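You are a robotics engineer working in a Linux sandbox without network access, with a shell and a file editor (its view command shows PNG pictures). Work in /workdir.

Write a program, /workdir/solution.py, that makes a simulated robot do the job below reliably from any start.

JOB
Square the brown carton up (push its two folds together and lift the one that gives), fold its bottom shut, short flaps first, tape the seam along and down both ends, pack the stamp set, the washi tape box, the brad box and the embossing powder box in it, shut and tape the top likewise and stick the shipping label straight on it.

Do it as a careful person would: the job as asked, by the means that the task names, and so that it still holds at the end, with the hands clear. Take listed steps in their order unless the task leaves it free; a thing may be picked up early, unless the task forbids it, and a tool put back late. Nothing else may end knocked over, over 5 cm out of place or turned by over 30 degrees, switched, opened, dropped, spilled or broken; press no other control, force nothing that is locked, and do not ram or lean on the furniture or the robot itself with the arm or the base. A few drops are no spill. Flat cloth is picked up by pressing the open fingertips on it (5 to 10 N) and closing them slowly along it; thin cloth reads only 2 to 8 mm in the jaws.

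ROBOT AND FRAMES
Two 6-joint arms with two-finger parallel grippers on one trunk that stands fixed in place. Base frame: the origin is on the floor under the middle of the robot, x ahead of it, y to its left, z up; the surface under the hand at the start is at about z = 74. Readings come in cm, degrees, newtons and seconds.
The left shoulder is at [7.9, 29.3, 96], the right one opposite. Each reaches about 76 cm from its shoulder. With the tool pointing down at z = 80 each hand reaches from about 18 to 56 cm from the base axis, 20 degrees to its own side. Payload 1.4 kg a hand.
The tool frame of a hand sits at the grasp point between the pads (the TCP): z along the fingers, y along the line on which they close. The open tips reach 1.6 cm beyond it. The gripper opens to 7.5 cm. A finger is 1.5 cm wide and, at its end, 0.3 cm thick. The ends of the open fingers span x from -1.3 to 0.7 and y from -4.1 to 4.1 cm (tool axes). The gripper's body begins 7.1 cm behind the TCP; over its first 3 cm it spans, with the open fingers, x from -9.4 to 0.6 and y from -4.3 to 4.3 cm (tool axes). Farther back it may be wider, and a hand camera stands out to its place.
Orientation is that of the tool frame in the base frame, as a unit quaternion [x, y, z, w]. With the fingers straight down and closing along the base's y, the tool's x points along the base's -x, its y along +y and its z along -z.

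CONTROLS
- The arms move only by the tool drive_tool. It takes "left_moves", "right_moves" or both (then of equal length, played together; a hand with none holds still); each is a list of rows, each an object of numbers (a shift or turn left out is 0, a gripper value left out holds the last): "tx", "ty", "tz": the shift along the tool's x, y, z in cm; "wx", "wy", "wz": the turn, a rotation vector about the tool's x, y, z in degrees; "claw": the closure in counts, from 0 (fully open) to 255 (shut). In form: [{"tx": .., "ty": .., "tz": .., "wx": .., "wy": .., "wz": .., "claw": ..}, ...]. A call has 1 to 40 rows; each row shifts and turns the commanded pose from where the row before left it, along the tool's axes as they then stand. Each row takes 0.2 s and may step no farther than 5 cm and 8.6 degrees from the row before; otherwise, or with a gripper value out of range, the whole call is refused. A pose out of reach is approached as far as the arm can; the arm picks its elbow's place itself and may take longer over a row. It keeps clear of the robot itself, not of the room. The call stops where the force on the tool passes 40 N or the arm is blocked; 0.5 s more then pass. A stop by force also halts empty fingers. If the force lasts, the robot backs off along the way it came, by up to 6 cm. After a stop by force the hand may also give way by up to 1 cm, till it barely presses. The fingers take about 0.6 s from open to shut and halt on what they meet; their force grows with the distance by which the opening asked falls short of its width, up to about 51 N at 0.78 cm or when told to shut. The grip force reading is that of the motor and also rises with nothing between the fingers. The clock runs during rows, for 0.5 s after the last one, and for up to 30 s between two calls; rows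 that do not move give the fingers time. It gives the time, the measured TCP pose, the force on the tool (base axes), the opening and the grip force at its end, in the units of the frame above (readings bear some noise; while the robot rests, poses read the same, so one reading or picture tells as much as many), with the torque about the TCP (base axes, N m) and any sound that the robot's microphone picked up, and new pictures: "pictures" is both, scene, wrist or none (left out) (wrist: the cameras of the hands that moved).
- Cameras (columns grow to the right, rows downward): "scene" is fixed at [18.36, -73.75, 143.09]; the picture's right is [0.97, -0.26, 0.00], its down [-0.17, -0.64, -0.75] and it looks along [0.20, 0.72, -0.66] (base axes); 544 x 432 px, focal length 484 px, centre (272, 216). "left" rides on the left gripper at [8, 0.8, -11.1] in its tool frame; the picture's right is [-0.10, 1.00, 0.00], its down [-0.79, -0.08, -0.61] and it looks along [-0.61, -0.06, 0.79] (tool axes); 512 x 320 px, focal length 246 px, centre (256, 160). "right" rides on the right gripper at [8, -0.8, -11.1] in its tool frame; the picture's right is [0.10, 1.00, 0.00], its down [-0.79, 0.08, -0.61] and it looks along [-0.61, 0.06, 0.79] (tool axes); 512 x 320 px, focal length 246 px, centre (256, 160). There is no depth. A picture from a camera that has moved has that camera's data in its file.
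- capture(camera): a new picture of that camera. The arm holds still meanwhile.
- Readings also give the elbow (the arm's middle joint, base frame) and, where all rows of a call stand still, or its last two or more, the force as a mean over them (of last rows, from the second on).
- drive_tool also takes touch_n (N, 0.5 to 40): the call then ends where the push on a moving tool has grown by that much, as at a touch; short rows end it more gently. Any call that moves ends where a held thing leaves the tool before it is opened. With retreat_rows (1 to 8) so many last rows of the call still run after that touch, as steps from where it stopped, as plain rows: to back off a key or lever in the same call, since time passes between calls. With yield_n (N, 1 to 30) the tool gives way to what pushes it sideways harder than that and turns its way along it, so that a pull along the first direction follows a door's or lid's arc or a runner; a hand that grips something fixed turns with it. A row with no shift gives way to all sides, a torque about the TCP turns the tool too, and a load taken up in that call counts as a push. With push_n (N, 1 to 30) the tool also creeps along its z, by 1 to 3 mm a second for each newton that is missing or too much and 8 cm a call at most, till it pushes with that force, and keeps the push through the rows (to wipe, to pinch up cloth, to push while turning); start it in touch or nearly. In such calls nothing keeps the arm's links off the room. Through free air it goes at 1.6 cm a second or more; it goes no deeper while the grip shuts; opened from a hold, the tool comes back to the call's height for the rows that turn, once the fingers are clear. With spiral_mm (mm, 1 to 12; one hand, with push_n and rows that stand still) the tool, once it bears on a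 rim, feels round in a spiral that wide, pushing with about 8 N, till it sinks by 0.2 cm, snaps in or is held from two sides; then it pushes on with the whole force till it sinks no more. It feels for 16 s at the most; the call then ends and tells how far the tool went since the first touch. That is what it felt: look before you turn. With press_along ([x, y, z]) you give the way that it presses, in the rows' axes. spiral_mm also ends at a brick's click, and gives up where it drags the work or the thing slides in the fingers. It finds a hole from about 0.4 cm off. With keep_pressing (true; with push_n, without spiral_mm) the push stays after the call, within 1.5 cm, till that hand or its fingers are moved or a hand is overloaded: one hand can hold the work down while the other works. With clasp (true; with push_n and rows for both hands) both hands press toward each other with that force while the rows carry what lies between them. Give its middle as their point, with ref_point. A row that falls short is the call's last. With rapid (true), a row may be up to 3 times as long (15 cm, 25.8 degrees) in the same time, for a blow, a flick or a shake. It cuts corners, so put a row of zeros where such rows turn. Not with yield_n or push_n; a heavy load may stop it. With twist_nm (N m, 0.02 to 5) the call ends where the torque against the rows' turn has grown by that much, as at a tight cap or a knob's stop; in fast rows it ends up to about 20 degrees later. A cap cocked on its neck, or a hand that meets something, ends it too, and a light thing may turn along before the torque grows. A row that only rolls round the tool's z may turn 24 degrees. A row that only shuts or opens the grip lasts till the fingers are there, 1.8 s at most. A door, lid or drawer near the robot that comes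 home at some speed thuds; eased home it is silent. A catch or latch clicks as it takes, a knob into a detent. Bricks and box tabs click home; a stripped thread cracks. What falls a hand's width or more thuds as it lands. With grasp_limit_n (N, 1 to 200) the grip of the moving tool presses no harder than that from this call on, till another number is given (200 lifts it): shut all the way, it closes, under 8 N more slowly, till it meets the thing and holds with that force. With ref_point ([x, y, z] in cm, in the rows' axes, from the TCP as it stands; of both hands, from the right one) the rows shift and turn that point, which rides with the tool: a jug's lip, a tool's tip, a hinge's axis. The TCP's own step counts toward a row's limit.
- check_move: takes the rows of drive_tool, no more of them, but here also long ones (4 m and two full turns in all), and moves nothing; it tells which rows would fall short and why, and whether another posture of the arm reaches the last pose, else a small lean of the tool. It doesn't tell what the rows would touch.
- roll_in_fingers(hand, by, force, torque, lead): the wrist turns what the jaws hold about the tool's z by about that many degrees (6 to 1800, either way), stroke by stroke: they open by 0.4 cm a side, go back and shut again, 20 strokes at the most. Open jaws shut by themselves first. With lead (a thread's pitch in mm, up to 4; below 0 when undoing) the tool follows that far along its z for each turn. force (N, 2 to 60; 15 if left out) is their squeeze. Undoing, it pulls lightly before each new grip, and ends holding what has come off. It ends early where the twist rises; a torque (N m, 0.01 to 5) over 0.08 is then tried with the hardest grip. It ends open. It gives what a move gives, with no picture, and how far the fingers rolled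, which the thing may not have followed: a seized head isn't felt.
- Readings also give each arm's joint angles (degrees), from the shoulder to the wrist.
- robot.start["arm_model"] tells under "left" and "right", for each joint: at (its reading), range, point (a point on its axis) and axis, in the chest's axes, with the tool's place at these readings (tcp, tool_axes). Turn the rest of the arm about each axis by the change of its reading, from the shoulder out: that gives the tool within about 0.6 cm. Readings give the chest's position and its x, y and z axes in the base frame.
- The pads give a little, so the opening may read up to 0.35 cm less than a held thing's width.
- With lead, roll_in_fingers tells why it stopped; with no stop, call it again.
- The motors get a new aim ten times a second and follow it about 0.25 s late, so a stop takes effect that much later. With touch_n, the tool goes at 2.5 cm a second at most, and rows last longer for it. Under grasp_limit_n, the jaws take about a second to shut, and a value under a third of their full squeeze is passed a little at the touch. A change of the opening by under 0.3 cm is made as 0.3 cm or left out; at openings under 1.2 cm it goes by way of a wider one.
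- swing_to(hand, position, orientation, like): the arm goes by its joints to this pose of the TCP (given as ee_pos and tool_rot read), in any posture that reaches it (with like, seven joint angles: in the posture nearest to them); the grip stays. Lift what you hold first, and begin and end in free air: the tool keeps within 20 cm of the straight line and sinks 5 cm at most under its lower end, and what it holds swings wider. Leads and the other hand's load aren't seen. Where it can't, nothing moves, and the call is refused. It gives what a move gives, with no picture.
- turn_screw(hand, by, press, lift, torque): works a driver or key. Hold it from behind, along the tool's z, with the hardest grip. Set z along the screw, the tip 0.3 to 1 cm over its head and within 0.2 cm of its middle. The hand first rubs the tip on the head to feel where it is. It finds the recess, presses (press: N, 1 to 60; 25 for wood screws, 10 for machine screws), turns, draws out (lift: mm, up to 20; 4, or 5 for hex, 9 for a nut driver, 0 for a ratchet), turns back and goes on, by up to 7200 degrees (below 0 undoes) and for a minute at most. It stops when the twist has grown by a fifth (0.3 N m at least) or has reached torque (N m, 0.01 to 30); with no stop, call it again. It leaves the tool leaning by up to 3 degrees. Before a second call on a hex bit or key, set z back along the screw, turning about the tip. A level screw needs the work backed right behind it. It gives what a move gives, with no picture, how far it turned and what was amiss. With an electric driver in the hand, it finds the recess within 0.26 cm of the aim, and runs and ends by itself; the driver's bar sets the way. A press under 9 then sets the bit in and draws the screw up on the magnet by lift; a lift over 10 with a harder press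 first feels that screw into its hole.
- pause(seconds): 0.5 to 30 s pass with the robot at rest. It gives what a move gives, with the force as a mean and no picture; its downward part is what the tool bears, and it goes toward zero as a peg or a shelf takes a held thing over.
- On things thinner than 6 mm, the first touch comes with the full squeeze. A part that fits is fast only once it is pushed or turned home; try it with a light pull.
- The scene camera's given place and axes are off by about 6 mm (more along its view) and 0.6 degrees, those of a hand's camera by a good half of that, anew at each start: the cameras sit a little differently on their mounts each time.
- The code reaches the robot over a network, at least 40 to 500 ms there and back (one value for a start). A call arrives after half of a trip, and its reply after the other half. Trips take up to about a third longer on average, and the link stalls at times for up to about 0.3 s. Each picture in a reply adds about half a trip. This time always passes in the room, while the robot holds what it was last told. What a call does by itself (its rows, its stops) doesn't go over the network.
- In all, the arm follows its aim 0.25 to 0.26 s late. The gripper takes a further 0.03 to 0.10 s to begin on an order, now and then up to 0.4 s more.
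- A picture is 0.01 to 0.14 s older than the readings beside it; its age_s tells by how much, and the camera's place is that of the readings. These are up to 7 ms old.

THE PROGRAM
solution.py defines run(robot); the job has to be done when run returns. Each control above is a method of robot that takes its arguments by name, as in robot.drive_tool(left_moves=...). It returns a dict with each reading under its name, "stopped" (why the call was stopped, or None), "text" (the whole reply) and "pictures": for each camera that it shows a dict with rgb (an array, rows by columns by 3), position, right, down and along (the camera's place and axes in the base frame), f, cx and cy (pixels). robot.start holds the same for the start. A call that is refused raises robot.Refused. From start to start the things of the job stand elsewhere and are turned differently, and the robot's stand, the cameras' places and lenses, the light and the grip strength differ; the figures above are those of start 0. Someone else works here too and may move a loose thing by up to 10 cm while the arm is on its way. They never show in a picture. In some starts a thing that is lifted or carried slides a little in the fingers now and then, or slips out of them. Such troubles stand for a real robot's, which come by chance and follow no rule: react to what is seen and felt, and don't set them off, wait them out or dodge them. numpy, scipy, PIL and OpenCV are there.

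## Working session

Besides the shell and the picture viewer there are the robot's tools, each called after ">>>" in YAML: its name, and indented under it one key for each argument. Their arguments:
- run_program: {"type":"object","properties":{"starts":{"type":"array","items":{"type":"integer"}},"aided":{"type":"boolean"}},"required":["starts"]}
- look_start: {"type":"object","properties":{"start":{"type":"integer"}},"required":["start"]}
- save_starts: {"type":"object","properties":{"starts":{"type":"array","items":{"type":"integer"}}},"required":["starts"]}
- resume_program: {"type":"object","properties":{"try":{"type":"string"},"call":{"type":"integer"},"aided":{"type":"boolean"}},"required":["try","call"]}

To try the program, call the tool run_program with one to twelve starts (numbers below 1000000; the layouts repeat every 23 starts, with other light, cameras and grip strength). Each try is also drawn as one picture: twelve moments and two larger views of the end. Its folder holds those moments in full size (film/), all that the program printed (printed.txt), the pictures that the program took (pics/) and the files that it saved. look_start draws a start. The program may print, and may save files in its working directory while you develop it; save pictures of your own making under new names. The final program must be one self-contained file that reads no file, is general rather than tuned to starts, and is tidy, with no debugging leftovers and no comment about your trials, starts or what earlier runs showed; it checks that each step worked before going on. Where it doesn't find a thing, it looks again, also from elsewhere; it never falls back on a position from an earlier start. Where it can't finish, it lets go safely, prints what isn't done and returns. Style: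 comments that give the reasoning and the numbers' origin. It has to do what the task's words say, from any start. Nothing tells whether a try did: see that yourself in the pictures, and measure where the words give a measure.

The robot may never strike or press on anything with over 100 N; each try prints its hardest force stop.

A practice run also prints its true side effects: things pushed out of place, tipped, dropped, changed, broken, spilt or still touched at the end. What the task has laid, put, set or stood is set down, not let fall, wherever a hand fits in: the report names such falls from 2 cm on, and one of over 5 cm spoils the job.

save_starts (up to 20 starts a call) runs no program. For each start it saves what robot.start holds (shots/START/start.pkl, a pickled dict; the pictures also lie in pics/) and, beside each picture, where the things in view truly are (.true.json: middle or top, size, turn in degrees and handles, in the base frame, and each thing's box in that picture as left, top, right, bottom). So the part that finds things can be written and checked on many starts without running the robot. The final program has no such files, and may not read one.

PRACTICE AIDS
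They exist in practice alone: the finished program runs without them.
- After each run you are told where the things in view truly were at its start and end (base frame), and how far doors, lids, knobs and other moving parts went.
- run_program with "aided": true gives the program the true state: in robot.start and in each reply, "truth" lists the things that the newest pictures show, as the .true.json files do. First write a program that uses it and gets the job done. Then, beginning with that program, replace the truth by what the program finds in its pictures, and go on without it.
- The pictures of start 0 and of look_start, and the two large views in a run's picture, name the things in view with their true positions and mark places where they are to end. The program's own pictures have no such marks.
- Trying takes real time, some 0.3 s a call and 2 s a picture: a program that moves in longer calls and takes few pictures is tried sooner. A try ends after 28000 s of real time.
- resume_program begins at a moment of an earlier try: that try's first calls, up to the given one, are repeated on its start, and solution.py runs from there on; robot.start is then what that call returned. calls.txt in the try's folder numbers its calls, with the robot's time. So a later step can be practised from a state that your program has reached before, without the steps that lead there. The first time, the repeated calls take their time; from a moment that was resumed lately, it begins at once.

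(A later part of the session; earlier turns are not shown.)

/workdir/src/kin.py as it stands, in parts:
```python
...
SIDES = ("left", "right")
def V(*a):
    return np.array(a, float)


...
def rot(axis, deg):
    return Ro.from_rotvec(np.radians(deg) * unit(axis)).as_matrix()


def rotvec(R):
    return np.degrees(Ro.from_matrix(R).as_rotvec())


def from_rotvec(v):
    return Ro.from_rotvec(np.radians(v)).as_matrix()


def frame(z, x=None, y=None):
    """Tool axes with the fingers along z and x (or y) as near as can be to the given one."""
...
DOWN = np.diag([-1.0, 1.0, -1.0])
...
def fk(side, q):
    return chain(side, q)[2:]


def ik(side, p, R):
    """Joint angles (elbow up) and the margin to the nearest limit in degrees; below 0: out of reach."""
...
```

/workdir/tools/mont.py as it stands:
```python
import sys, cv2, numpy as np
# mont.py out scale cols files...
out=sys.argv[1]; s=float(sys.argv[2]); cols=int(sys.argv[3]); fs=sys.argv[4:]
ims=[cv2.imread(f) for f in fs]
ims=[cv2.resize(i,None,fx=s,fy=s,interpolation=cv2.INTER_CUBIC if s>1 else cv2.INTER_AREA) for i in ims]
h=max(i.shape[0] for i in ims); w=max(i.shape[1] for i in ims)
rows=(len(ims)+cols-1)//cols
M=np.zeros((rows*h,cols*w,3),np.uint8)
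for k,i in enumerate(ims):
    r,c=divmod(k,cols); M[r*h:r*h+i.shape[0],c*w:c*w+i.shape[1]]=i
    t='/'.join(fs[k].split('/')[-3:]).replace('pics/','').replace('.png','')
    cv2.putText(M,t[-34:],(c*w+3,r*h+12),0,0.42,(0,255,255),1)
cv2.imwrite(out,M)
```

View /workdir/v/a.png

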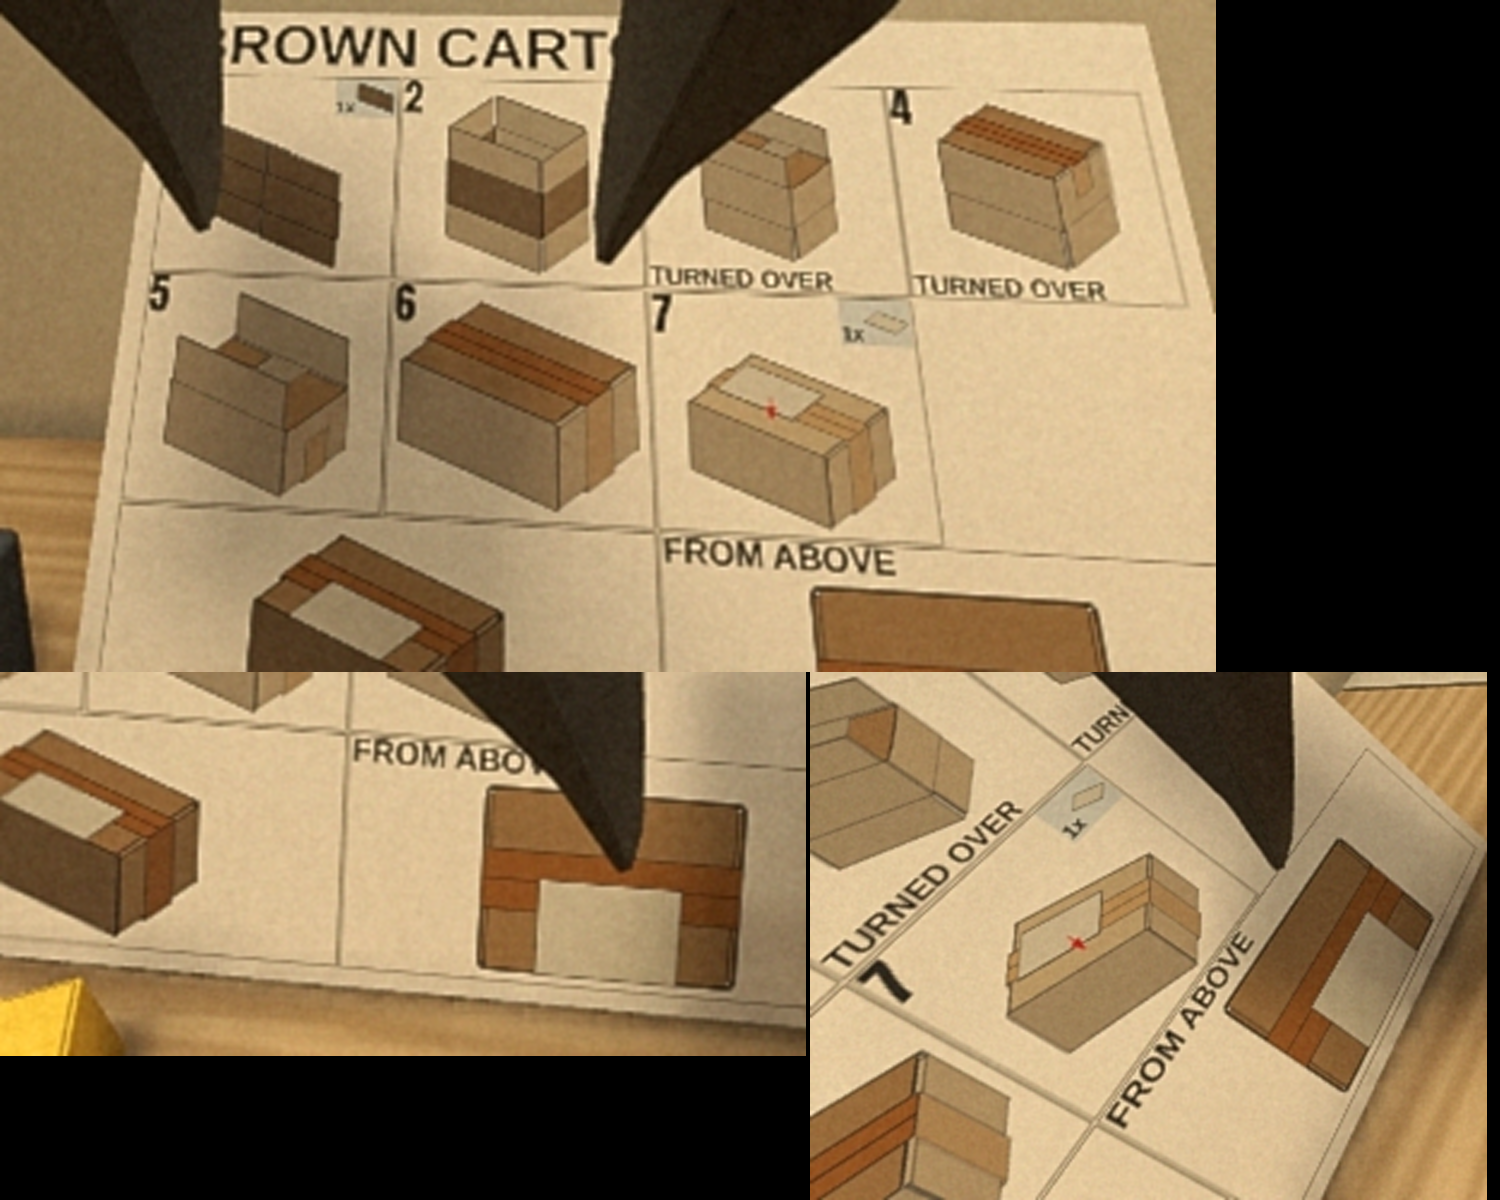

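View /workdir/v/b.png

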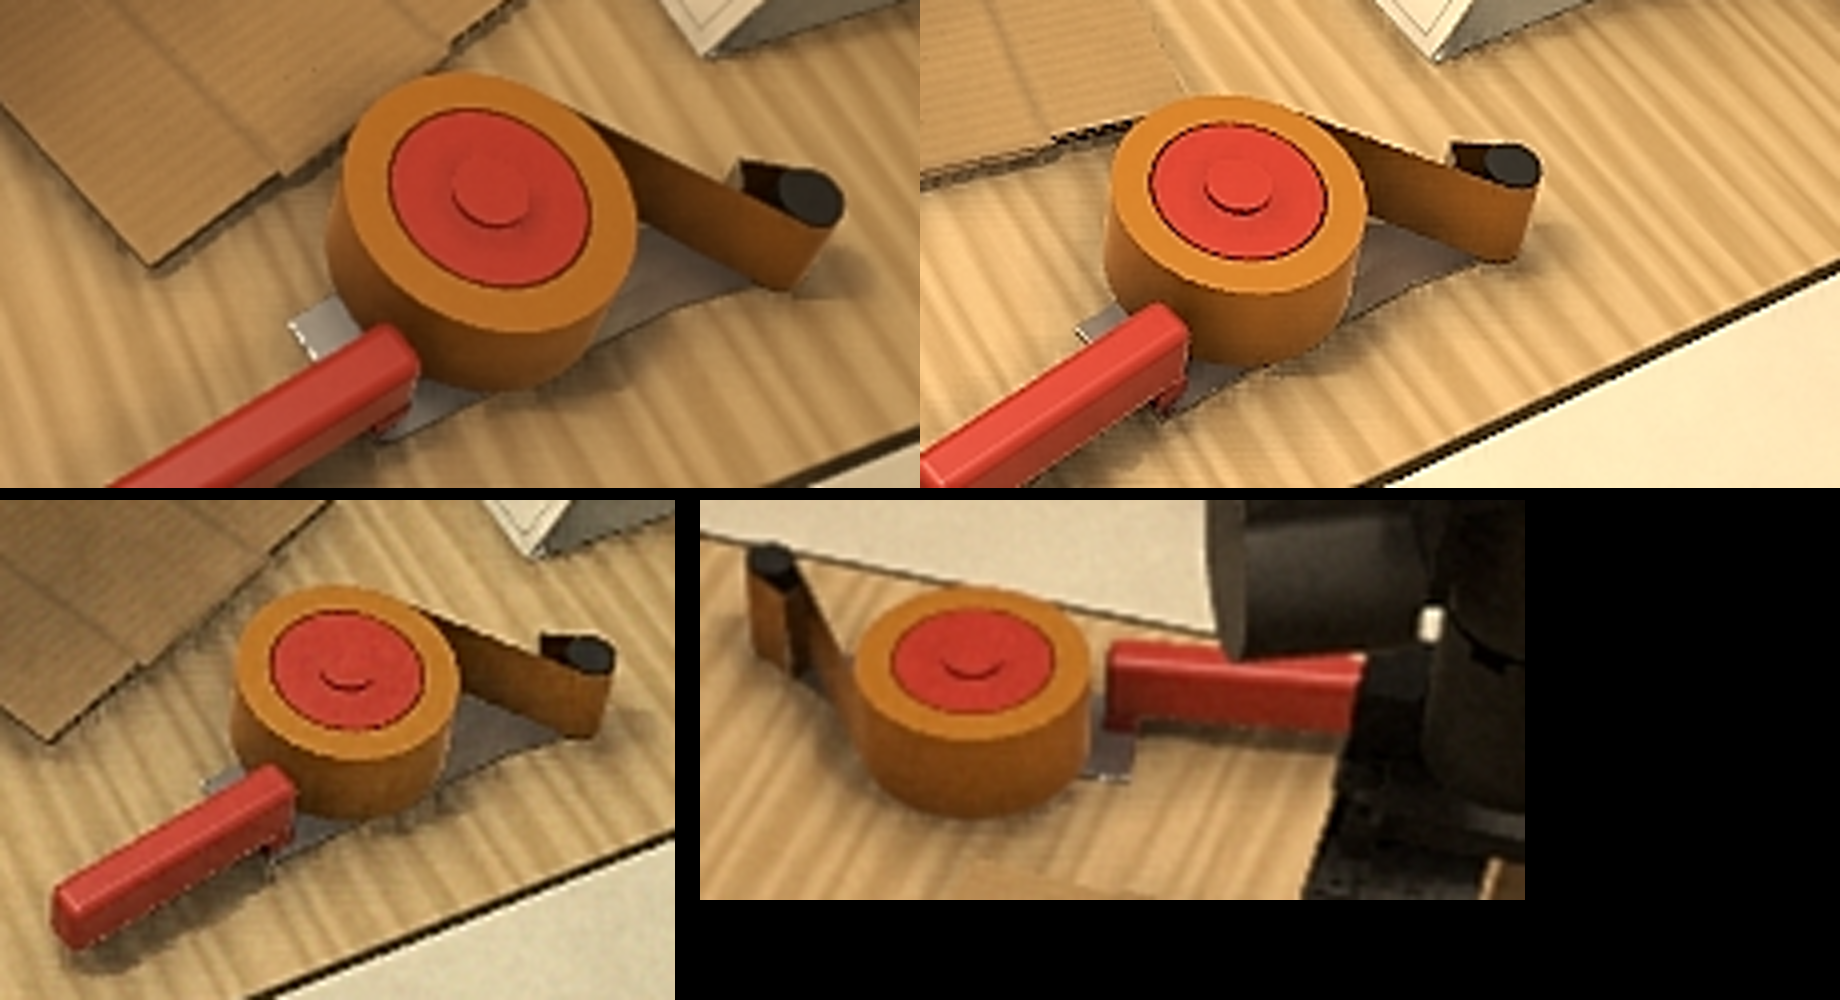

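```bash
cd /workdir; cat > src/arm0.py <<'E'
import pickle, time
np.set_printoptions(precision=2, suppress=True, linewidth=200)

class Bot:
    def __init__(self, robot):
        self.r = robot
        self.last = robot.start
        self.truth = {}
        self.log = []
        self.cmd = {s: self.pose(s) for s in SIDES}
        self.n = 0
        self.take(robot.start, 'start')

    def take(self, r, tag=''):
        if 'left_ee_pos' in r: self.last = r
        tr = r.get('truth') or []
        if isinstance(tr, dict): tr = tr.get('things', [])
        for t in tr: self.truth[t['name']] = t
        self.log.append(dict(tag=tag, n=self.n, cmd=dict(self.cmd), r={k: v for k, v in r.items() if k != 'text'}, last={k: v for k, v in self.last.items() if k not in ('pictures','text','truth')}))
        return r

    def save(self):
        pickle.dump(self.log, open('log.pkl', 'wb'))

    def pose(self, s):
        return V(*self.last[s + "_ee_pos"]), Ro.from_quat(self.last[s + "_tool_rot"]).as_matrix()

    def q(self, s):
        return np.array(self.last[s + "_joint angles"])[[0, 1, 3, 4, 5, 6]]

    def rows(self, s, path):
        p, R = self.cmd[s]
        out = []
        for p1, R1 in path:
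            t = R.T @ (p1 - p); w = rotvec(R.T @ R1)
            out.append(dict(zip(("tx", "ty", "tz", "wx", "wy", "wz"), map(float, [*t, *w]))))
            p, R = p1, R1
        return out

    def line(self, s, p1, R1, n):
        p, R = self.cmd[s]
        w = rotvec(R.T @ R1)
        return [(p + (p1 - p) * k / n, R @ from_rotvec(w * k / n)) for k in range(1, n + 1)]

    def extra(self):
        return [l for l in self.last['text'].split('\n') if not l.startswith(('left_','right_','chest','time_s','right joints','left joints','pictures'))]

    def play(self, paths, claw=None, quiet=False, **kw):
        for s, path in paths.items():
            m = min(ik(s, *P)[1] for P in path)
            if m < 1: print('!! margin', s, m, ik(s,*path[-1])[0])
        moves = {s: self.rows(s, path) for s, path in paths.items()}
        n = len(next(iter(moves.values())))
        if claw is not None:
            for s in moves: moves[s][0]["claw"] = claw[s] if isinstance(claw, dict) else claw
        for k in range(0, n, 40):
            self.n += 1
            self.take(self.r.drive_tool(**{s + "_moves": m[k:k + 40] for s, m in moves.items()}, **kw))
            ex = self.extra()
            if ex: print('   >>', ex)
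            bad = self.last["stopped"] or 'short' in ' '.join(ex)
            if bad:
                print("STOP", self.last["stopped"]); break
        for s, path in paths.items():
            g = path[-1]
            self.cmd[s] = g if not bad else self.pose(s)
            p, R = self.pose(s)
            if not quiet: print('#%d'%self.n, s[0], 't', self.last['time_s'], 'cmd', np.round(g[0], 1), 'err', np.round(p - g[0], 2), np.round(rotvec(R @ g[1].T), 1), 'F', self.last[s + "_contact_force"], 'w', self.last[s + '_grip_width'], 'q', np.round(self.q(s)).astype(int))
        return self.last

    def go(self, step=3.0, turn=7.0, **kw):
        goals = {s: kw.pop(s) for s in SIDES if s in kw}
        n = 1
        for s, (p1, R1) in goals.items():
            p, R = self.cmd[s]
            n = max(n, math.ceil(np.linalg.norm(p1 - p) / step), math.ceil(np.linalg.norm(rotvec(R.T @ R1)) / turn))
        return self.play({s: self.line(s, *g, n) for s, g in goals.items()}, **kw)

    def jgo(self, step=4.0, turn=7.5, **kw):
        goals = {s: kw.pop(s) for s in SIDES if s in kw}
        qs = {s: (ik(s, *self.cmd[s])[0], ik(s, *g)[0]) for s, g in goals.items()}
        for n in range(1, 200):
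            paths = {s: [fk(s, a + (b - a) * k / n) for k in range(0, n + 1)] for s, (a, b) in qs.items()}
            if all(np.linalg.norm(P[0]-Q[0]) < step and np.linalg.norm(rotvec(P[1].T@Q[1])) < turn for pa in paths.values() for P, Q in zip(pa, pa[1:])): break
        return self.play({s: p[1:] for s, p in paths.items()}, **kw)

    def grip(self, s, claw, **kw):
        return self.play({s: [self.cmd[s]]}, claw=claw, **kw)

    def snap(self, *cams):
        for cam in cams:
            self.n += 1
            r = self.take(self.r.capture(camera=cam), cam)
        return r

    def show(self, key='carton'):
        print('   truth', '; '.join(f"{n.replace('brown carton','')} {t['now']}" if 'now' in t else f"{n} {t.get('centre', t.get('top'))} y{t.get('yaw')} t{t.get('tilt')}" for n, t in self.truth.items() if key in n))

def run(robot):
    b = Bot(robot)
    try:
        main(b)
    finally:
        b.save()
E
cat > exp/e2.py <<'E'

def main(b):
    print(type(b.r.start['truth']), b.truth.keys())
    b.jgo(right=(V(22,-50,97),rot(Y,0)@DOWN)); b.snap('right')
    b.jgo(right=(V(25,-52,93),rot(Y,25)@DOWN)); b.snap('right')
    b.jgo(right=(V(40,-54,88),rot(Y,25)@DOWN)); b.snap('right')
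    b.jgo(right=(V(47,-53,84),rot(Y,15)@DOWN)); b.snap('right')
    b.jgo(right=(V(30,-53,88),rot(Y,0)@DOWN))
    b.snap('scene')
    g=b.truth['red tape gun']; print(g)
    h=V(*g['handles'][0]); G=rot(Z,g['yaw'])
    R=G@DOWN
    hp=h+G@V(0,0,0)
    b.go(right=(hp+V(0,0,8),R)); b.snap('right')
    b.go(right=(hp+V(0,0,-0.3),R),step=1.5); b.snap('right')
    b.grip('right',255); b.snap('right','scene'); b.show('gun')
    b.go(right=(hp+V(0,0,15),R),step=1.5); b.snap('right','scene'); b.show('gun')
    b.go(right=(V(33,-35,100),R)); 
    # gun upright
    R2=frame(X, x=Z)
    print(ik('right',V(42,-25,105),R2), ik('right',V(42,-25,105),frame(X,x=-Z)))
    print(b.truth['red tape gun'])
E
cat src/kin.py src/arm0.py exp/e2.py > solution.py
```

```text
(no output)
```

>>> run_program:
  starts: [1]
  aided: true

```text
start 1: the program ran to its end; ended at 23 s after 21 calls; force stops 0; side effects: tape gun is still touched; picture: runs/005_start1/film.png
truly, at the start (base frame, cm): brown carton middle [38.0, -20.5, 74.2], turned -72.0 degrees; stamp set middle [32.2, -0.2, 75.5], turned 12.0 degrees; brown carton inside top [34.0, -21.8, 81.3], turned -72.0 degrees; washi tape box middle [27.1, 8.6, 75.9], turned -94.0 degrees; brad box middle [42.7, 0.9, 75.2], turned 5.0 degrees; embossing powder box middle [33.9, 9.1, 75.7], turned -98.0 degrees; shipping label middle [51.1, 5.9, 81.5], turned -92.0 degrees; brown carton left bottom flap middle [29.4, -20.1, 74.8], turned to 0.0 degrees (shut 90.0, open 0.0); brown carton front bottom flap middle [30.0, -23.1, 74.2], turned to 0.0 degrees (shut 90.0, open 0.0); brown carton left wall middle [37.1, -17.7, 74.8], turned to 2.0 degrees (shut 90.0, open 0.0); brown carton back bottom flap middle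 [34.3, -36.4, 75.1], turned to 0.0 degrees (shut 90.0, open 0.0); brown carton left top flap middle [44.7, -15.2, 74.8], turned to 0.0 degrees (shut 90.0, open 0.0); brown carton back wall middle [42.2, -33.9, 75.1], turned to 178.0 degrees (shut 90.0, open 0.0); brown carton front top flap middle [46.0, -18.0, 74.2], turned to 0.0 degrees (shut 90.0, open 0.0); brown carton right bottom flap middle [35.6, -39.2, 74.4], turned to -0.0 degrees (shut 90.0, open 0.0); label feeder middle [53.7, 5.8, 77.7], turned -92.0 degrees
truly, at the end (base frame, cm): brown carton middle [38.0, -20.5, 74.2], turned -72.0 degrees; stamp set middle [32.2, -0.2, 75.5], turned 12.0 degrees; brown carton inside top [34.0, -21.8, 81.3], turned -72.0 degrees; washi tape box middle [27.1, 8.6, 75.9], turned -94.0 degrees; brad box middle [42.7, 0.9, 75.2], turned 5.0 degrees; embossing powder box middle [33.9, 9.1, 75.7], turned -98.0 degrees; shipping label middle [51.1, 5.9, 81.5], turned -92.0 degrees; red tape gun middle [41.3, -32.4, 97.8], turned 8.0 degrees; brown carton back bottom flap middle [34.3, -36.4, 75.1], turned to 0.0 degrees (shut 90.0, open 0.0); brown carton right bottom flap middle [35.6, -39.2, 74.4], turned to -0.0 degrees (shut 90.0, open 0.0); brown carton back wall middle [42.2, -33.9, 75.1], turned to 178.0 degrees (shut 90.0, open 0.0); brown carton right wall middle [43.2, -36.8, 74.4], turned to 2.0 degrees (shut 90.0, open 0.0); brown carton front bottom flap middle [30.0, -23.1, 74.2], turned to 0.0 degrees (shut 90.0, open 0.0); label feeder middle [53.7, 5.8, 77.7], turned -92.0 degrees; brown carton left bottom flap middle [29.4, -20.1, 74.8], turned to 0.0 degrees (shut 90.0, open 0.0); brown carton back top flap middle [50.2, -31.3, 75.1], turned to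 0.0 degrees (shut 90.0, open 0.0)
truly, parts that move: brown carton left bottom flap turns from 90 (shut) to 0 (open) degrees: 0 at the start, 0 to 0 on the way, 0 at the end; brown carton front bottom flap turns from 90 (shut) to 0 (open) degrees: 0 at the start, 0 to 0 on the way, 0 at the end; brown carton left wall turns from 90 (shut) to 0 (open) degrees: 2 at the start, 2 to 2 on the way, 2 at the end; brown carton back bottom flap turns from 90 (shut) to 0 (open) degrees: 0 at the start, 0 to 0 on the way, 0 at the end; brown carton left top flap turns from 90 (shut) to 0 (open) degrees: 0 at the start, 0 to 0 on the way, 0 at the end; brown carton back wall turns from 90 (shut) to 0 (open) degrees: 178 at the start, 178 to 178 on the way, 178 at the end; brown carton front top flap turns from 90 (shut) to 0 (open) degrees: 0 at the start, 0 to 0 on the way, 0 at the end; brown carton right bottom flap turns from 90 (shut) to 0 (open) degrees: -0 at the start, -0 to -0 on the way, -0 at the end
wall', 'brown carton front top flap', 'brown carton right bottom flap', 'label feeder'])
#1 r t 2.5 cmd [ 22. -50.  97.] err [ 0.37  0.03 -0.23] [-0.2 -0.2 -0.6] F [1.9, -1.5, 0.9] w 7.49 q [-44   3 104  72  90 -43]
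#3 r t 4.5 cmd [ 25. -52.  93.] err [-0.21  0.22  0.01] [ 0.2 -0.8 -0.3] F [-2.2, 0.6, -0.2] w 7.49 q [-36  29  88  83 104 -34]
!! margin right -23.69962070368871 [-28.06  76.91  13.76 111.7  101.47 -25.79]
   >> ['right hand out of reach, approached as far as the arm can: row 2 (row 2: joint 4 at its end (1 is at the shoulder); short by 3.2 cm and 0.0 degrees)']
STOP None
#5 r t 6.2 cmd [ 38.6 -53.3  87.6] err [-10.71   0.18   5.31] [-0.2 -0.8 -0.1] F [-0.8, 0.2, -0.6] w 7.49 q [-35  36  76  87 104 -33]
!! margin right -12.43712137940858 [-24.9   79.46  13.76 100.44  96.26 -24.15]
   >> ['right hand out of reach, approached as far as the arm can: row 1 (row 1: joint 4 at its end (1 is at the shoulder); short by 1.3 cm and 0.0 degrees)']
STOP None
#7 r t 7.7 cmd [ 43.7 -51.5  83.3] err [-13.98  -2.01   8.9 ] [-0.8  8.4  0.1] F [-2.4, 1.5, -0.9] w 7.49 q [-34  40  72  88 104 -32]
#9 r t 9.7 cmd [ 30. -53.  88.] err [ 0.53  0.09 -0.59] [0.1 0.7 0. ] F [2.0, -0.8, 0.8] w 7.49 q [-38  26  98  57  90 -38]
{'name': 'red tape gun', 'centre': [42.4, -51.9, 76.9], 'size': [30.7, 12.5, 5.8], 'yaw': 10.0, 'tilt': 0, 'foot_top_z': [74.0, 79.8], 'handles': [[33.5, -55.2, 76.9]]}
#11 r t 11.4 cmd [ 33.5 -55.2  84.9] err [-0.02  0.19  0.03] [ 0.2  0.  -0.9] F [-2.6, 1.9, 0.2] w 7.49 q [-37  34  91  55  90 -47]
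#13 r t 13.8 cmd [ 33.5 -55.2  76.6] err [ 0.58 -0.33  0.22] [-0.4 -0.7 -0.7] F [0.0, -0.3, 0.4] w 7.49 q [-38  43  96  40  90 -47]
#15 r t 15.7 cmd [ 33.5 -55.2  76.6] err [ 0.56 -0.08  0.09] [-0.1 -0.4 -0.4] F [-2.1, -0.2, 2.5] w 2.17 q [-37  43  96  41  90 -47]
   truth red tape gun [42.7, -52.8, 76.9] y7.0 t0
#18 r t 19.6 cmd [ 33.5 -55.2  91.9] err [-0.49  0.51 -2.18] [ 1.9  3.6 -0.2] F [-1.0, 0.1, -5.6] w 2.17 q [-37  33  82  69  91 -47]
   truth red tape gun [41.6, -52.3, 89.2] y7.0 t5
#21 r t 22.9 cmd [ 33. -35. 100.] err [-0.34 -0.22 -1.64] [0.2 4.6 0.3] F [0.5, -0.5, -5.6] w 2.17 q [ -8  13  90  81  90 -18]
(array([  14.47,   -4.88,  168.01,  -73.13,  104.47, -180.  ]), np.float64(-62.0)) (array([ 14.47, -28.63, 155.18, -36.56, 104.47,  -0.  ]), np.float64(19.816070530881944))
{'name': 'red tape gun', 'centre': [41.3, -32.4, 97.8], 'size': [30.7, 12.5, 5.8], 'yaw': 8.0, 'tilt': 5, 'foot_top_z': [93.4, 102.2], 'handles': [[32.3, -35.4, 98.6]]}
```

```bash
cd /workdir; P=runs/005_start1/pics; python3 tools/mont.py v/a.png 1.1 3 $(ls $P/*_right.png | sort | tail -9)
```

```text
(no output)
```

View /workdir/v/a.png

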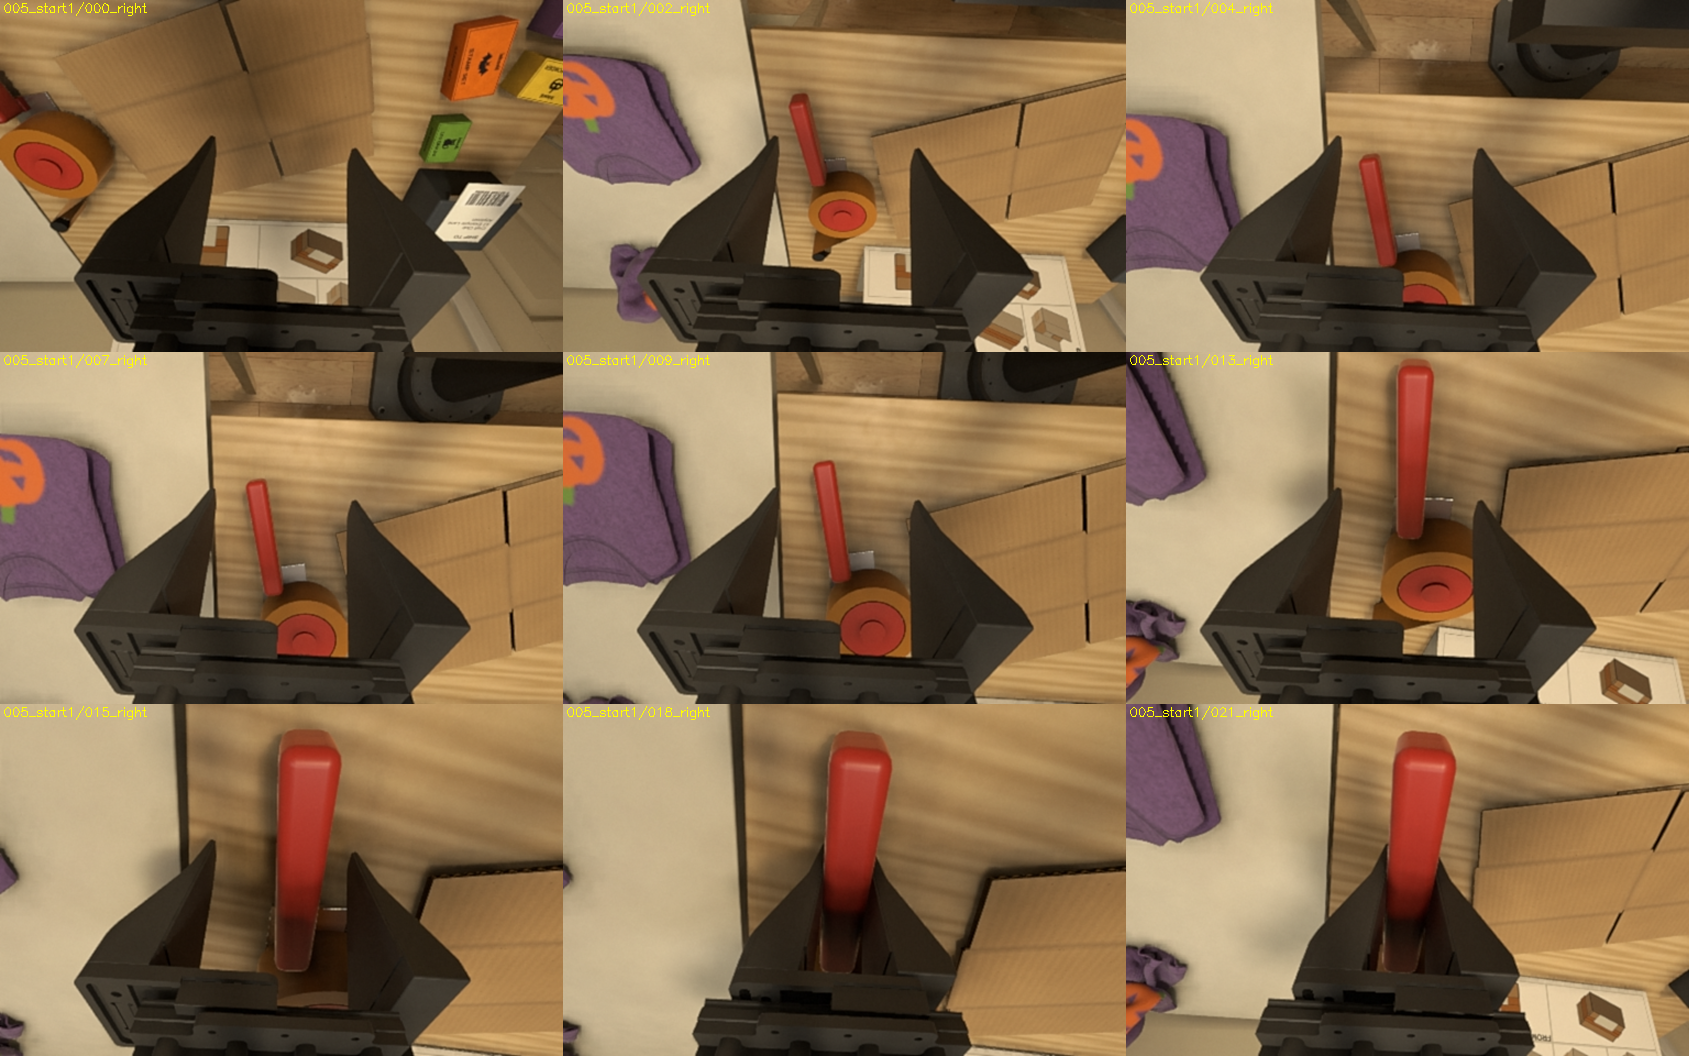

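View /workdir/runs/005_start1/film.png

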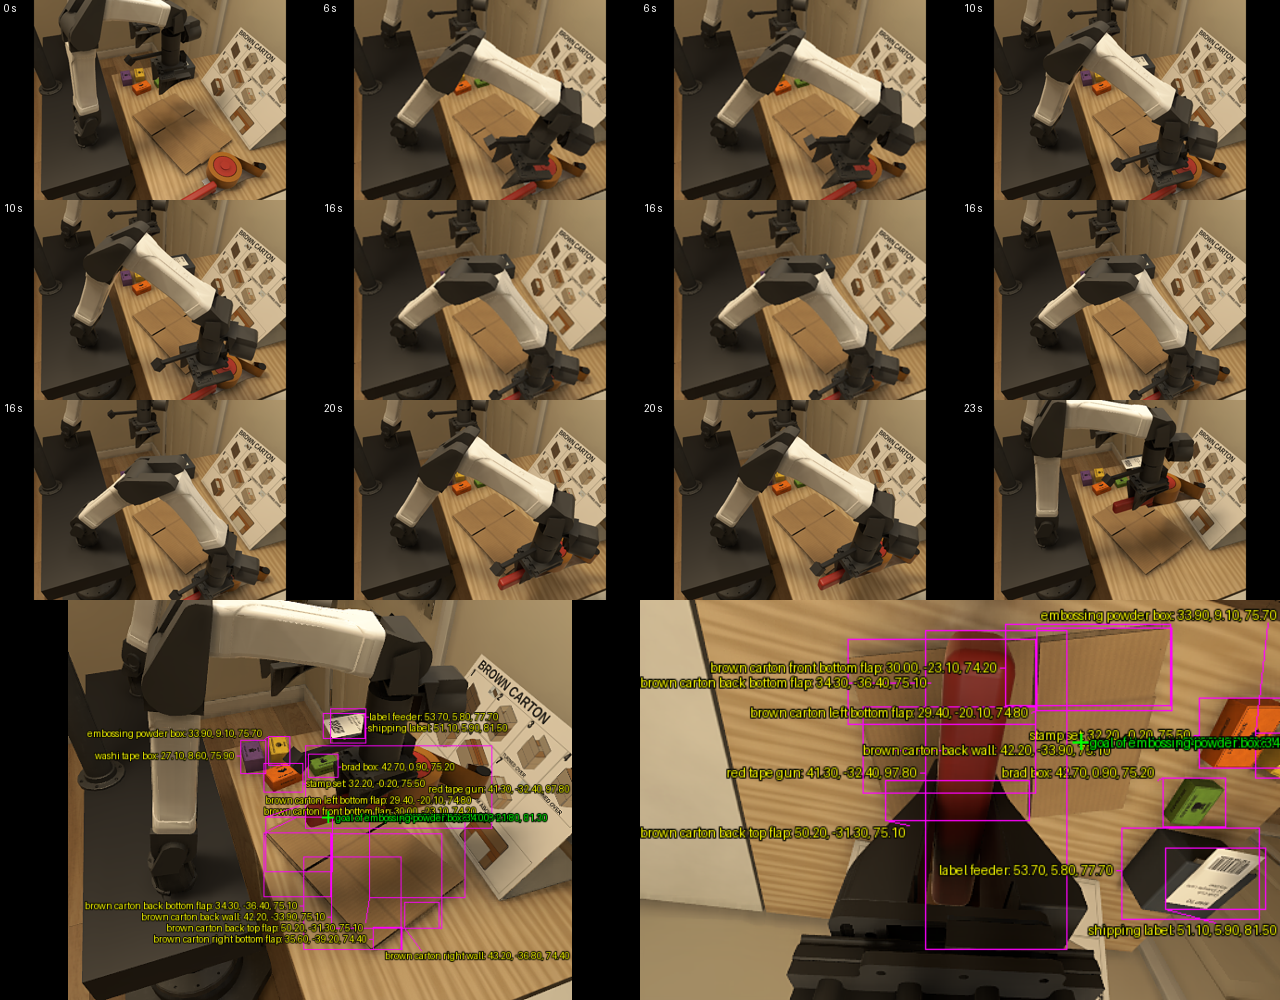

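```bash
cd /workdir; cat > exp/e3.py <<'E'

def main(b):
    c=b.truth['brown carton']; C=V(*c['centre']); C[2]=74; a=np.radians(c['yaw']); d=V(np.cos(a),np.sin(a),0); e=np.cross(Z,d)
    print(C,d,e)
    R0=frame(-Z,x=-e)
    def tip(p,R): return (p-1.6*R[:,2]+0.3*R[:,0],R)
    Lf=C-10*d; Rf=C+24*d
    b.jgo(left=tip(Lf-2*d+8*Z,R0), right=tip(Rf+2*d+8*Z,R0), claw=255)
    b.snap('left','right','scene')
    b.go(left=tip(Lf-2*d+1*Z,R0), right=tip(Rf+2*d+1*Z,R0), step=1.5)
    b.go(left=tip(Lf-2*d-0.5*Z,R0), right=tip(Rf+2*d-0.3*Z,R0), step=0.5)
    b.snap('left','right')
    b.go(left=tip(Lf+2*d-0.5*Z,R0), right=tip(Rf-2*d-0.0*Z,R0), step=0.5)
    b.show('wall')
    b.snap('left','right')
    for th in (10,20,35,50,65,80,90,100):
        t=np.radians(th)
        tl=max(0,th-50)*0.8
        RL=rot(e,-tl)@R0 if np.dot(rot(e,-10)@-Z,d)>0 else rot(e,tl)@R0
        RR=rot(e,tl*0.5)@R0 if np.dot(rot(e,-10)@-Z,d)>0 else rot(e,-tl*0.5)@R0
        b.go(left=tip(Lf+2*d-0.5*Z,RL), right=tip(C+10*d+14*np.cos(t)*d+14*np.sin(t)*Z-2*d,RR), step=0.7,turn=3)
        b.snap('scene')
        b.show('wall'); print('   ',b.truth['brown carton'])
    p,R=b.cmd['right']; pl,Rl=b.cmd['left']
    b.go(right=(p+10*d,R),left=(pl-3*d+2*Z,Rl),step=1); b.snap('scene'); b.show('wall')
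    b.r.pause(seconds=5); b.snap('scene','left','right'); b.show()
E
cat src/kin.py src/arm0.py exp/e3.py > solution.py
```

```text
(no output)
```

>>> run_program:
  starts: [21]
  aided: true

```text
start 21: the program ran to its end; ended at 30 s after 33 calls; force stops 0; side effects: order box is still touched; order box right is still touched; order stamps is still touched; picture: runs/006_start21/film.png
truly, at the start (base frame, cm): brown carton middle [40.6, -6.4, 74.2], turned -80.0 degrees; stamp set middle [37.6, 12.7, 75.5], turned 8.0 degrees; brown carton inside top [36.5, -7.1, 81.3], turned -80.0 degrees; washi tape box middle [36.7, 21.0, 75.9], turned 9.0 degrees; brad box middle [50.7, 10.2, 75.2], turned 174.0 degrees; embossing powder box middle [53.7, 18.5, 75.7], turned -105.0 degrees; shipping label middle [69.9, 17.0, 81.5], turned -82.0 degrees; brown carton front bottom flap middle [32.4, -7.8, 74.2], turned to 0.0 degrees (shut 90.0, open 0.0); brown carton left bottom flap middle [32.2, -4.8, 74.8], turned to 0.0 degrees (shut 90.0, open 0.0); brown carton back bottom flap middle [34.8, -21.6, 75.1], turned to 0.0 degrees (shut 90.0, open 0.0); brown carton right bottom flap middle [35.7, -24.5, 74.4], turned to -0.0 degrees (shut 90.0, open 0.0); brown carton left wall middle [40.1, -3.4, 74.8], turned to 2.0 degrees (shut 90.0, open 0.0); brown carton back wall middle [43.0, -20.2, 75.1], turned to 178.0 degrees (shut 90.0, open 0.0); brown carton right wall middle [43.5, -23.2, 74.4], turned to 2.0 degrees (shut 90.0, open 0.0); brown carton left top flap middle [48.0, -2.0, 74.8], turned to 0.0 degrees (shut 90.0, open 0.0); brown carton front top flap middle [48.9, -4.9, 74.2], turned to 0.0 degrees (shut 90.0, open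 0.0)
truly, at the end (base frame, cm): brown carton middle [39.6, -2.6, 78.5], turned -79.0 degrees; stamp set middle [37.1, 13.1, 75.5], turned 9.0 degrees; brown carton inside top [35.0, -0.5, 85.1], turned -79.0 degrees; washi tape box middle [36.7, 21.0, 75.9], turned 9.0 degrees; brad box middle [50.7, 10.3, 75.2], turned 173.0 degrees; embossing powder box middle [53.7, 18.5, 75.7], turned -105.0 degrees; shipping label middle [69.9, 17.0, 81.5], turned -82.0 degrees; brown carton left wall middle [39.0, 0.3, 77.8], turned to 2.0 degrees (shut 90.0, open 0.0); brown carton right wall middle [42.6, -17.8, 85.6], turned to 2.0 degrees (shut 90.0, open 0.0); brown carton left bottom flap middle [31.2, -1.2, 78.0], turned to 0.0 degrees (shut 90.0, open 0.0); brown carton back wall middle [42.0, -14.8, 84.9], turned to 178.0 degrees (shut 90.0, open 0.0); brown carton right bottom flap middle [34.7, -19.3, 85.7], turned to -0.0 degrees (shut 90.0, open 0.0); brown carton left top flap middle [46.9, 1.8, 77.7], turned to 0.0 degrees (shut 90.0, open 0.0); brown carton front bottom flap middle [31.3, -4.2, 78.6], turned to 0.3 degrees (shut 90.0, open 0.0); brown carton back bottom flap middle [33.8, -16.4, 85.1], turned to 0.0 degrees (shut 90.0, open 0.0); brown carton front top flap middle [47.8, -1.1, 78.3], turned to -0.0 degrees (shut 90.0, open 0.0)
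truly, parts that move: brown carton front bottom flap turns from 90 (shut) to 0 (open) degrees: 0 at the start, 0 to 0.3 on the way, 0.3 at the end; brown carton left bottom flap turns from 90 (shut) to 0 (open) degrees: 0 at the start, 0 to 0 on the way, 0 at the end; brown carton back bottom flap turns from 90 (shut) to 0 (open) degrees: 0 at the start, 0 to 0 on the way, 0 at the end; brown carton right bottom flap turns from 90 (shut) to 0 (open) degrees: -0 at the start, -0 to -0 on the way, -0 at the end; brown carton left wall turns from 90 (shut) to 0 (open) degrees: 2 at the start, 2 to 2 on the way, 2 at the end; brown carton back wall turns from 90 (shut) to 0 (open) degrees: 178 at the start, 178 to 178 on the way, 178 at the end; brown carton right wall turns from 90 (shut) to 0 (open) degrees: 2 at the start, 2 to 2 on the way, 2 at the end; brown carton left top flap turns from 90 (shut) to 0 (open) degrees: 0 at the start, 0 to 0 on the way, 0 at the end
0.0, 'tilt': 18, 'foot_top_z': [74.0, 80.6]}
#20 l t 16.7 cmd [38.9  1.8 75.1] err [-0.3   2.22  0.45] [ 5.   1.4 -0.2] F [1.7, 3.7, 5.7] w 0.0 q [32 49 88 38 85 42]
#20 r t 16.7 cmd [ 42.8 -20.3  88.3] err [ 1.17 -6.5   0.3 ] [-13.5  -2.8   0.2] F [-0.1, -12.2, 3.3] w 0.0 q [ 8 36 79 64 98 -2]
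   truth  left wall 2.0;  back wall 178.0;  right wall 2.0
    {'name': 'brown carton', 'centre': [40.4, -5.5, 78.0], 'size': [20.0, 9.6, 0.4], 'yaw': -81.0, 'tilt': 22, 'foot_top_z': [74.1, 82.0]}
#22 l t 18.4 cmd [38.8  2.1 75. ] err [-0.27  2.13  0.28] [4.1 1.6 0.2] F [0.1, 5.7, 6.9] w 0.0 q [ 28  45 101  23  74  40]
#22 r t 18.4 cmd [ 42.2 -17.1  89.4] err [ 1.88 -8.85  0.57] [-18.1  -4.8  -0.2] F [2.3, -16.9, 5.7] w 0.0 q [ 9 35 78 66 97 -1]
   truth  left wall 2.0;  back wall 178.0;  right wall 2.0
    {'name': 'brown carton', 'centre': [40.4, -5.2, 78.5], 'size': [20.0, 9.6, 0.4], 'yaw': -80.0, 'tilt': 25, 'foot_top_z': [74.1, 82.8]}
#24 l t 19.9 cmd [38.8  2.3 74.9] err [-0.27  2.1   0.13] [3.6 1.7 0.5] F [0.4, 7.9, 7.8] w 0.0 q [ 26  44 107  12  67  40]
#24 r t 19.9 cmd [ 41.8 -14.8  89.5] err [  2.55 -10.48   1.  ] [-21.4  -6.7  -0.5] F [3.1, -20.1, 8.0] w 0.0 q [10 34 77 66 96  0]
   truth  left wall 2.0;  back wall 178.0;  right wall 2.0
    {'name': 'brown carton', 'centre': [40.5, -5.0, 78.7], 'size': [20.0, 9.6, 0.4], 'yaw': -79.0, 'tilt': 26, 'foot_top_z': [74.2, 83.3]}
#26 l t 21.4 cmd [38.7  2.4 74.7] err [-0.22  2.02  0.04] [3.6 1.6 1. ] F [-1.2, 8.4, 6.4] w 0.0 q [ 23  44 113   2  60  40]
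#26 r t 21.4 cmd [ 41.4 -12.5  89.3] err [  4.39 -12.19   1.3 ] [-24.4 -11.   -2. ] F [6.5, -22.6, 11.6] w 0.0 q [10 34 77 63 96  0]
   truth  left wall 2.0;  back wall 178.0;  right wall 2.0
    {'name': 'brown carton', 'centre': [40.9, -4.8, 78.7], 'size': [20.0, 9.6, 0.4], 'yaw': -76.0, 'tilt': 26, 'foot_top_z': [74.0, 83.4]}
#28 l t 24.1 cmd [38.2  5.4 76.7] err [-0.67  1.49 -1.82] [4.  1.8 0.8] F [0.6, 4.0, -3.2] w 0.0 q [ 20  41 117   2  60  37]
#28 r t 24.1 cmd [ 43.1 -22.3  89.3] err [ 0.47 -2.11 -0.05] [-5.2 -1.8 -0.2] F [-2.2, -3.6, 1.1] w 0.0 q [ 3 36 77 67 75 -7]
   truth  left wall 2.0;  back wall 178.0;  right wall 2.0
   truth brown carton [39.6, -2.6, 78.5] y-79.0 t24; brown carton inside [35.0, -0.6, 85.1] y-79.0 tNone;  front bottom flap 0.3;  left bottom flap 0.0;  back bottom flap 0.0;  right bottom flap -0.0;  left wall 2.0;  back wall 178.0;  right wall 2.0;  left top flap 0.0;  front top flap -0.0;  right top flap -0.0;  back top flap 0.0
```

```bash
cd /workdir; cat > tools/last.sh <<'E'
#!/bin/bash
ls -d /workdir/runs/*/ | sort -V | tail -${1:-1} | head -1 | sed 's:/$::'
E
chmod +x tools/last.sh; R=$(tools/last.sh); grep -v "{'name" $R/printed.txt | head -28 | cut -c1-170; python3 tools/mont.py v/a.png 1.0 3 $R/pics/00[2-9]_*.png $R/pics/01[0-9]_*.png
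```

```text
[40.6 -6.4 74. ] [ 0.17 -0.98  0.  ] [ 0.98  0.17 -0.  ]
#1 l t 2.2 cmd [38.2  5.4 83.6] err [-0.19  0.38  0.22] [ 0.1  0.5 -0.5] F [-4.3, 2.7, 0.1] w 0.0 q [33 42 80 58 90 42]
#1 r t 2.2 cmd [ 44.8 -32.1  83.6] err [-0.21  0.16  0.29] [-0.2  0.2 -0.5] F [-3.8, 0.3, 0.1] w 0.0 q [ -2  41  82  58  90 -11]
#5 l t 4.1 cmd [38.2  5.4 76.6] err [ 0.38 -0.12  0.77] [-0.7 -0.4 -0.4] F [-0.5, 1.9, 1.8] w 0.0 q [33 48 84 47 90 42]
#5 r t 4.1 cmd [ 44.8 -32.1  76.6] err [0.5  0.15 0.59] [-0.2 -0.7 -0.5] F [-0.2, 0.2, 0.7] w 0.0 q [ -2  48  86  46  90 -11]
#6 l t 5.3 cmd [38.2  5.4 75.1] err [ 0.32 -0.16  0.65] [-0.6 -0.5 -0.4] F [0.8, -0.5, 0.0] w 0.0 q [33 50 85 44 90 43]
#6 r t 5.3 cmd [ 44.8 -32.1  75.3] err [0.46 0.12 0.68] [-0.2 -0.6 -0.5] F [0.5, 0.4, 0.3] w 0.0 q [ -2  49  87  44  90 -11]
#9 l t 7.9 cmd [38.9  1.4 75.1] err [-0.29  2.24  0.61] [ 3.2  1.1 -0.5] F [-2.1, 6.6, 2.4] w 0.0 q [35 55 76 52 92 45]
#9 r t 7.9 cmd [ 44.1 -28.1  75.6] err [ 0.52 -1.8   0.02] [-2.6 -0.6  0.1] F [2.4, -3.9, 0.4] w 0.0 q [ 2 48 89 42 93 -8]
   truth  left wall 2.0;  back wall 178.0;  right wall 2.0
#12 l t 9.5 cmd [38.9  1.4 75.1] err [-0.28  2.24  0.61] [ 3.5  1.  -0.4] F [-1.8, 5.5, 2.2] w 0.0 q [36 55 76 52 92 45]
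#12 r t 9.5 cmd [ 44.1 -27.9  78. ] err [ 0.21 -2.03 -0.75] [-2.9 -0.2  0.2] F [1.7, -3.8, -0.7] w 0.0 q [ 2 46 89 45 93 -8]
   truth  left wall 2.0;  back wall 178.0;  right wall 2.0
#14 l t 10.9 cmd [38.9  1.4 75.1] err [-0.28  2.24  0.61] [ 3.5  1.  -0.4] F [-1.5, 7.2, 3.3] w 0.0 q [36 55 76 52 92 45]
#14 r t 10.9 cmd [ 44.  -27.3  80.4] err [ 0.21 -2.4  -0.76] [-3.5 -0.4  0.2] F [0.7, -4.7, -1.8] w 0.0 q [ 3 43 88 49 94 -7]
   truth  left wall 2.0;  back wall 178.0;  right wall 2.0
#16 l t 12.8 cmd [38.9  1.4 75.1] err [-0.28  2.24  0.61] [ 3.6  1.  -0.5] F [-2.4, 6.5, 2.5] w 0.0 q [36 55 76 52 92 45]
#16 r t 12.8 cmd [ 43.7 -25.6  83.6] err [ 0.6  -3.26 -0.34] [-5.3 -1.   0.2] F [0.7, -6.3, -1.2] w 0.0 q [ 5 40 85 55 95 -6]
   truth  left wall 2.0;  back wall 178.0;  right wall 2.0
#18 l t 14.7 cmd [38.9  1.4 75.1] err [-0.29  2.26  0.61] [ 3.6  1.  -0.5] F [-2.6, 6.2, 2.6] w 0.0 q [36 55 75 52 92 45]
#18 r t 14.7 cmd [ 43.3 -23.2  86.3] err [ 0.91 -4.66  0.05] [-8.3 -1.8  0.2] F [1.4, -10.2, 1.5] w 0.0 q [ 7 37 82 60 98 -3]
   truth  left wall 2.0;  back wall 178.0;  right wall 2.0
#20 l t 16.7 cmd [38.9  1.8 75.1] err [-0.3   2.22  0.45] [ 5.   1.4 -0.2] F [1.7, 3.7, 5.7] w 0.0 q [32 49 88 38 85 42]
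#20 r t 16.7 cmd [ 42.8 -20.3  88.3] err [ 1.17 -6.5   0.3 ] [-13.5  -2.8   0.2] F [-0.1, -12.2, 3.3] w 0.0 q [ 8 36 79 64 98 -2]
   truth  left wall 2.0;  back wall 178.0;  right wall 2.0
#22 l t 18.4 cmd [38.8  2.1 75. ] err [-0.27  2.13  0.28] [4.1 1.6 0.2] F [0.1, 5.7, 6.9] w 0.0 q [ 28  45 101  23  74  40]
#22 r t 18.4 cmd [ 42.2 -17.1  89.4] err [ 1.88 -8.85  0.57] [-18.1  -4.8  -0.2] F [2.3, -16.9, 5.7] w 0.0 q [ 9 35 78 66 97 -1]
   truth  left wall 2.0;  back wall 178.0;  right wall 2.0
```

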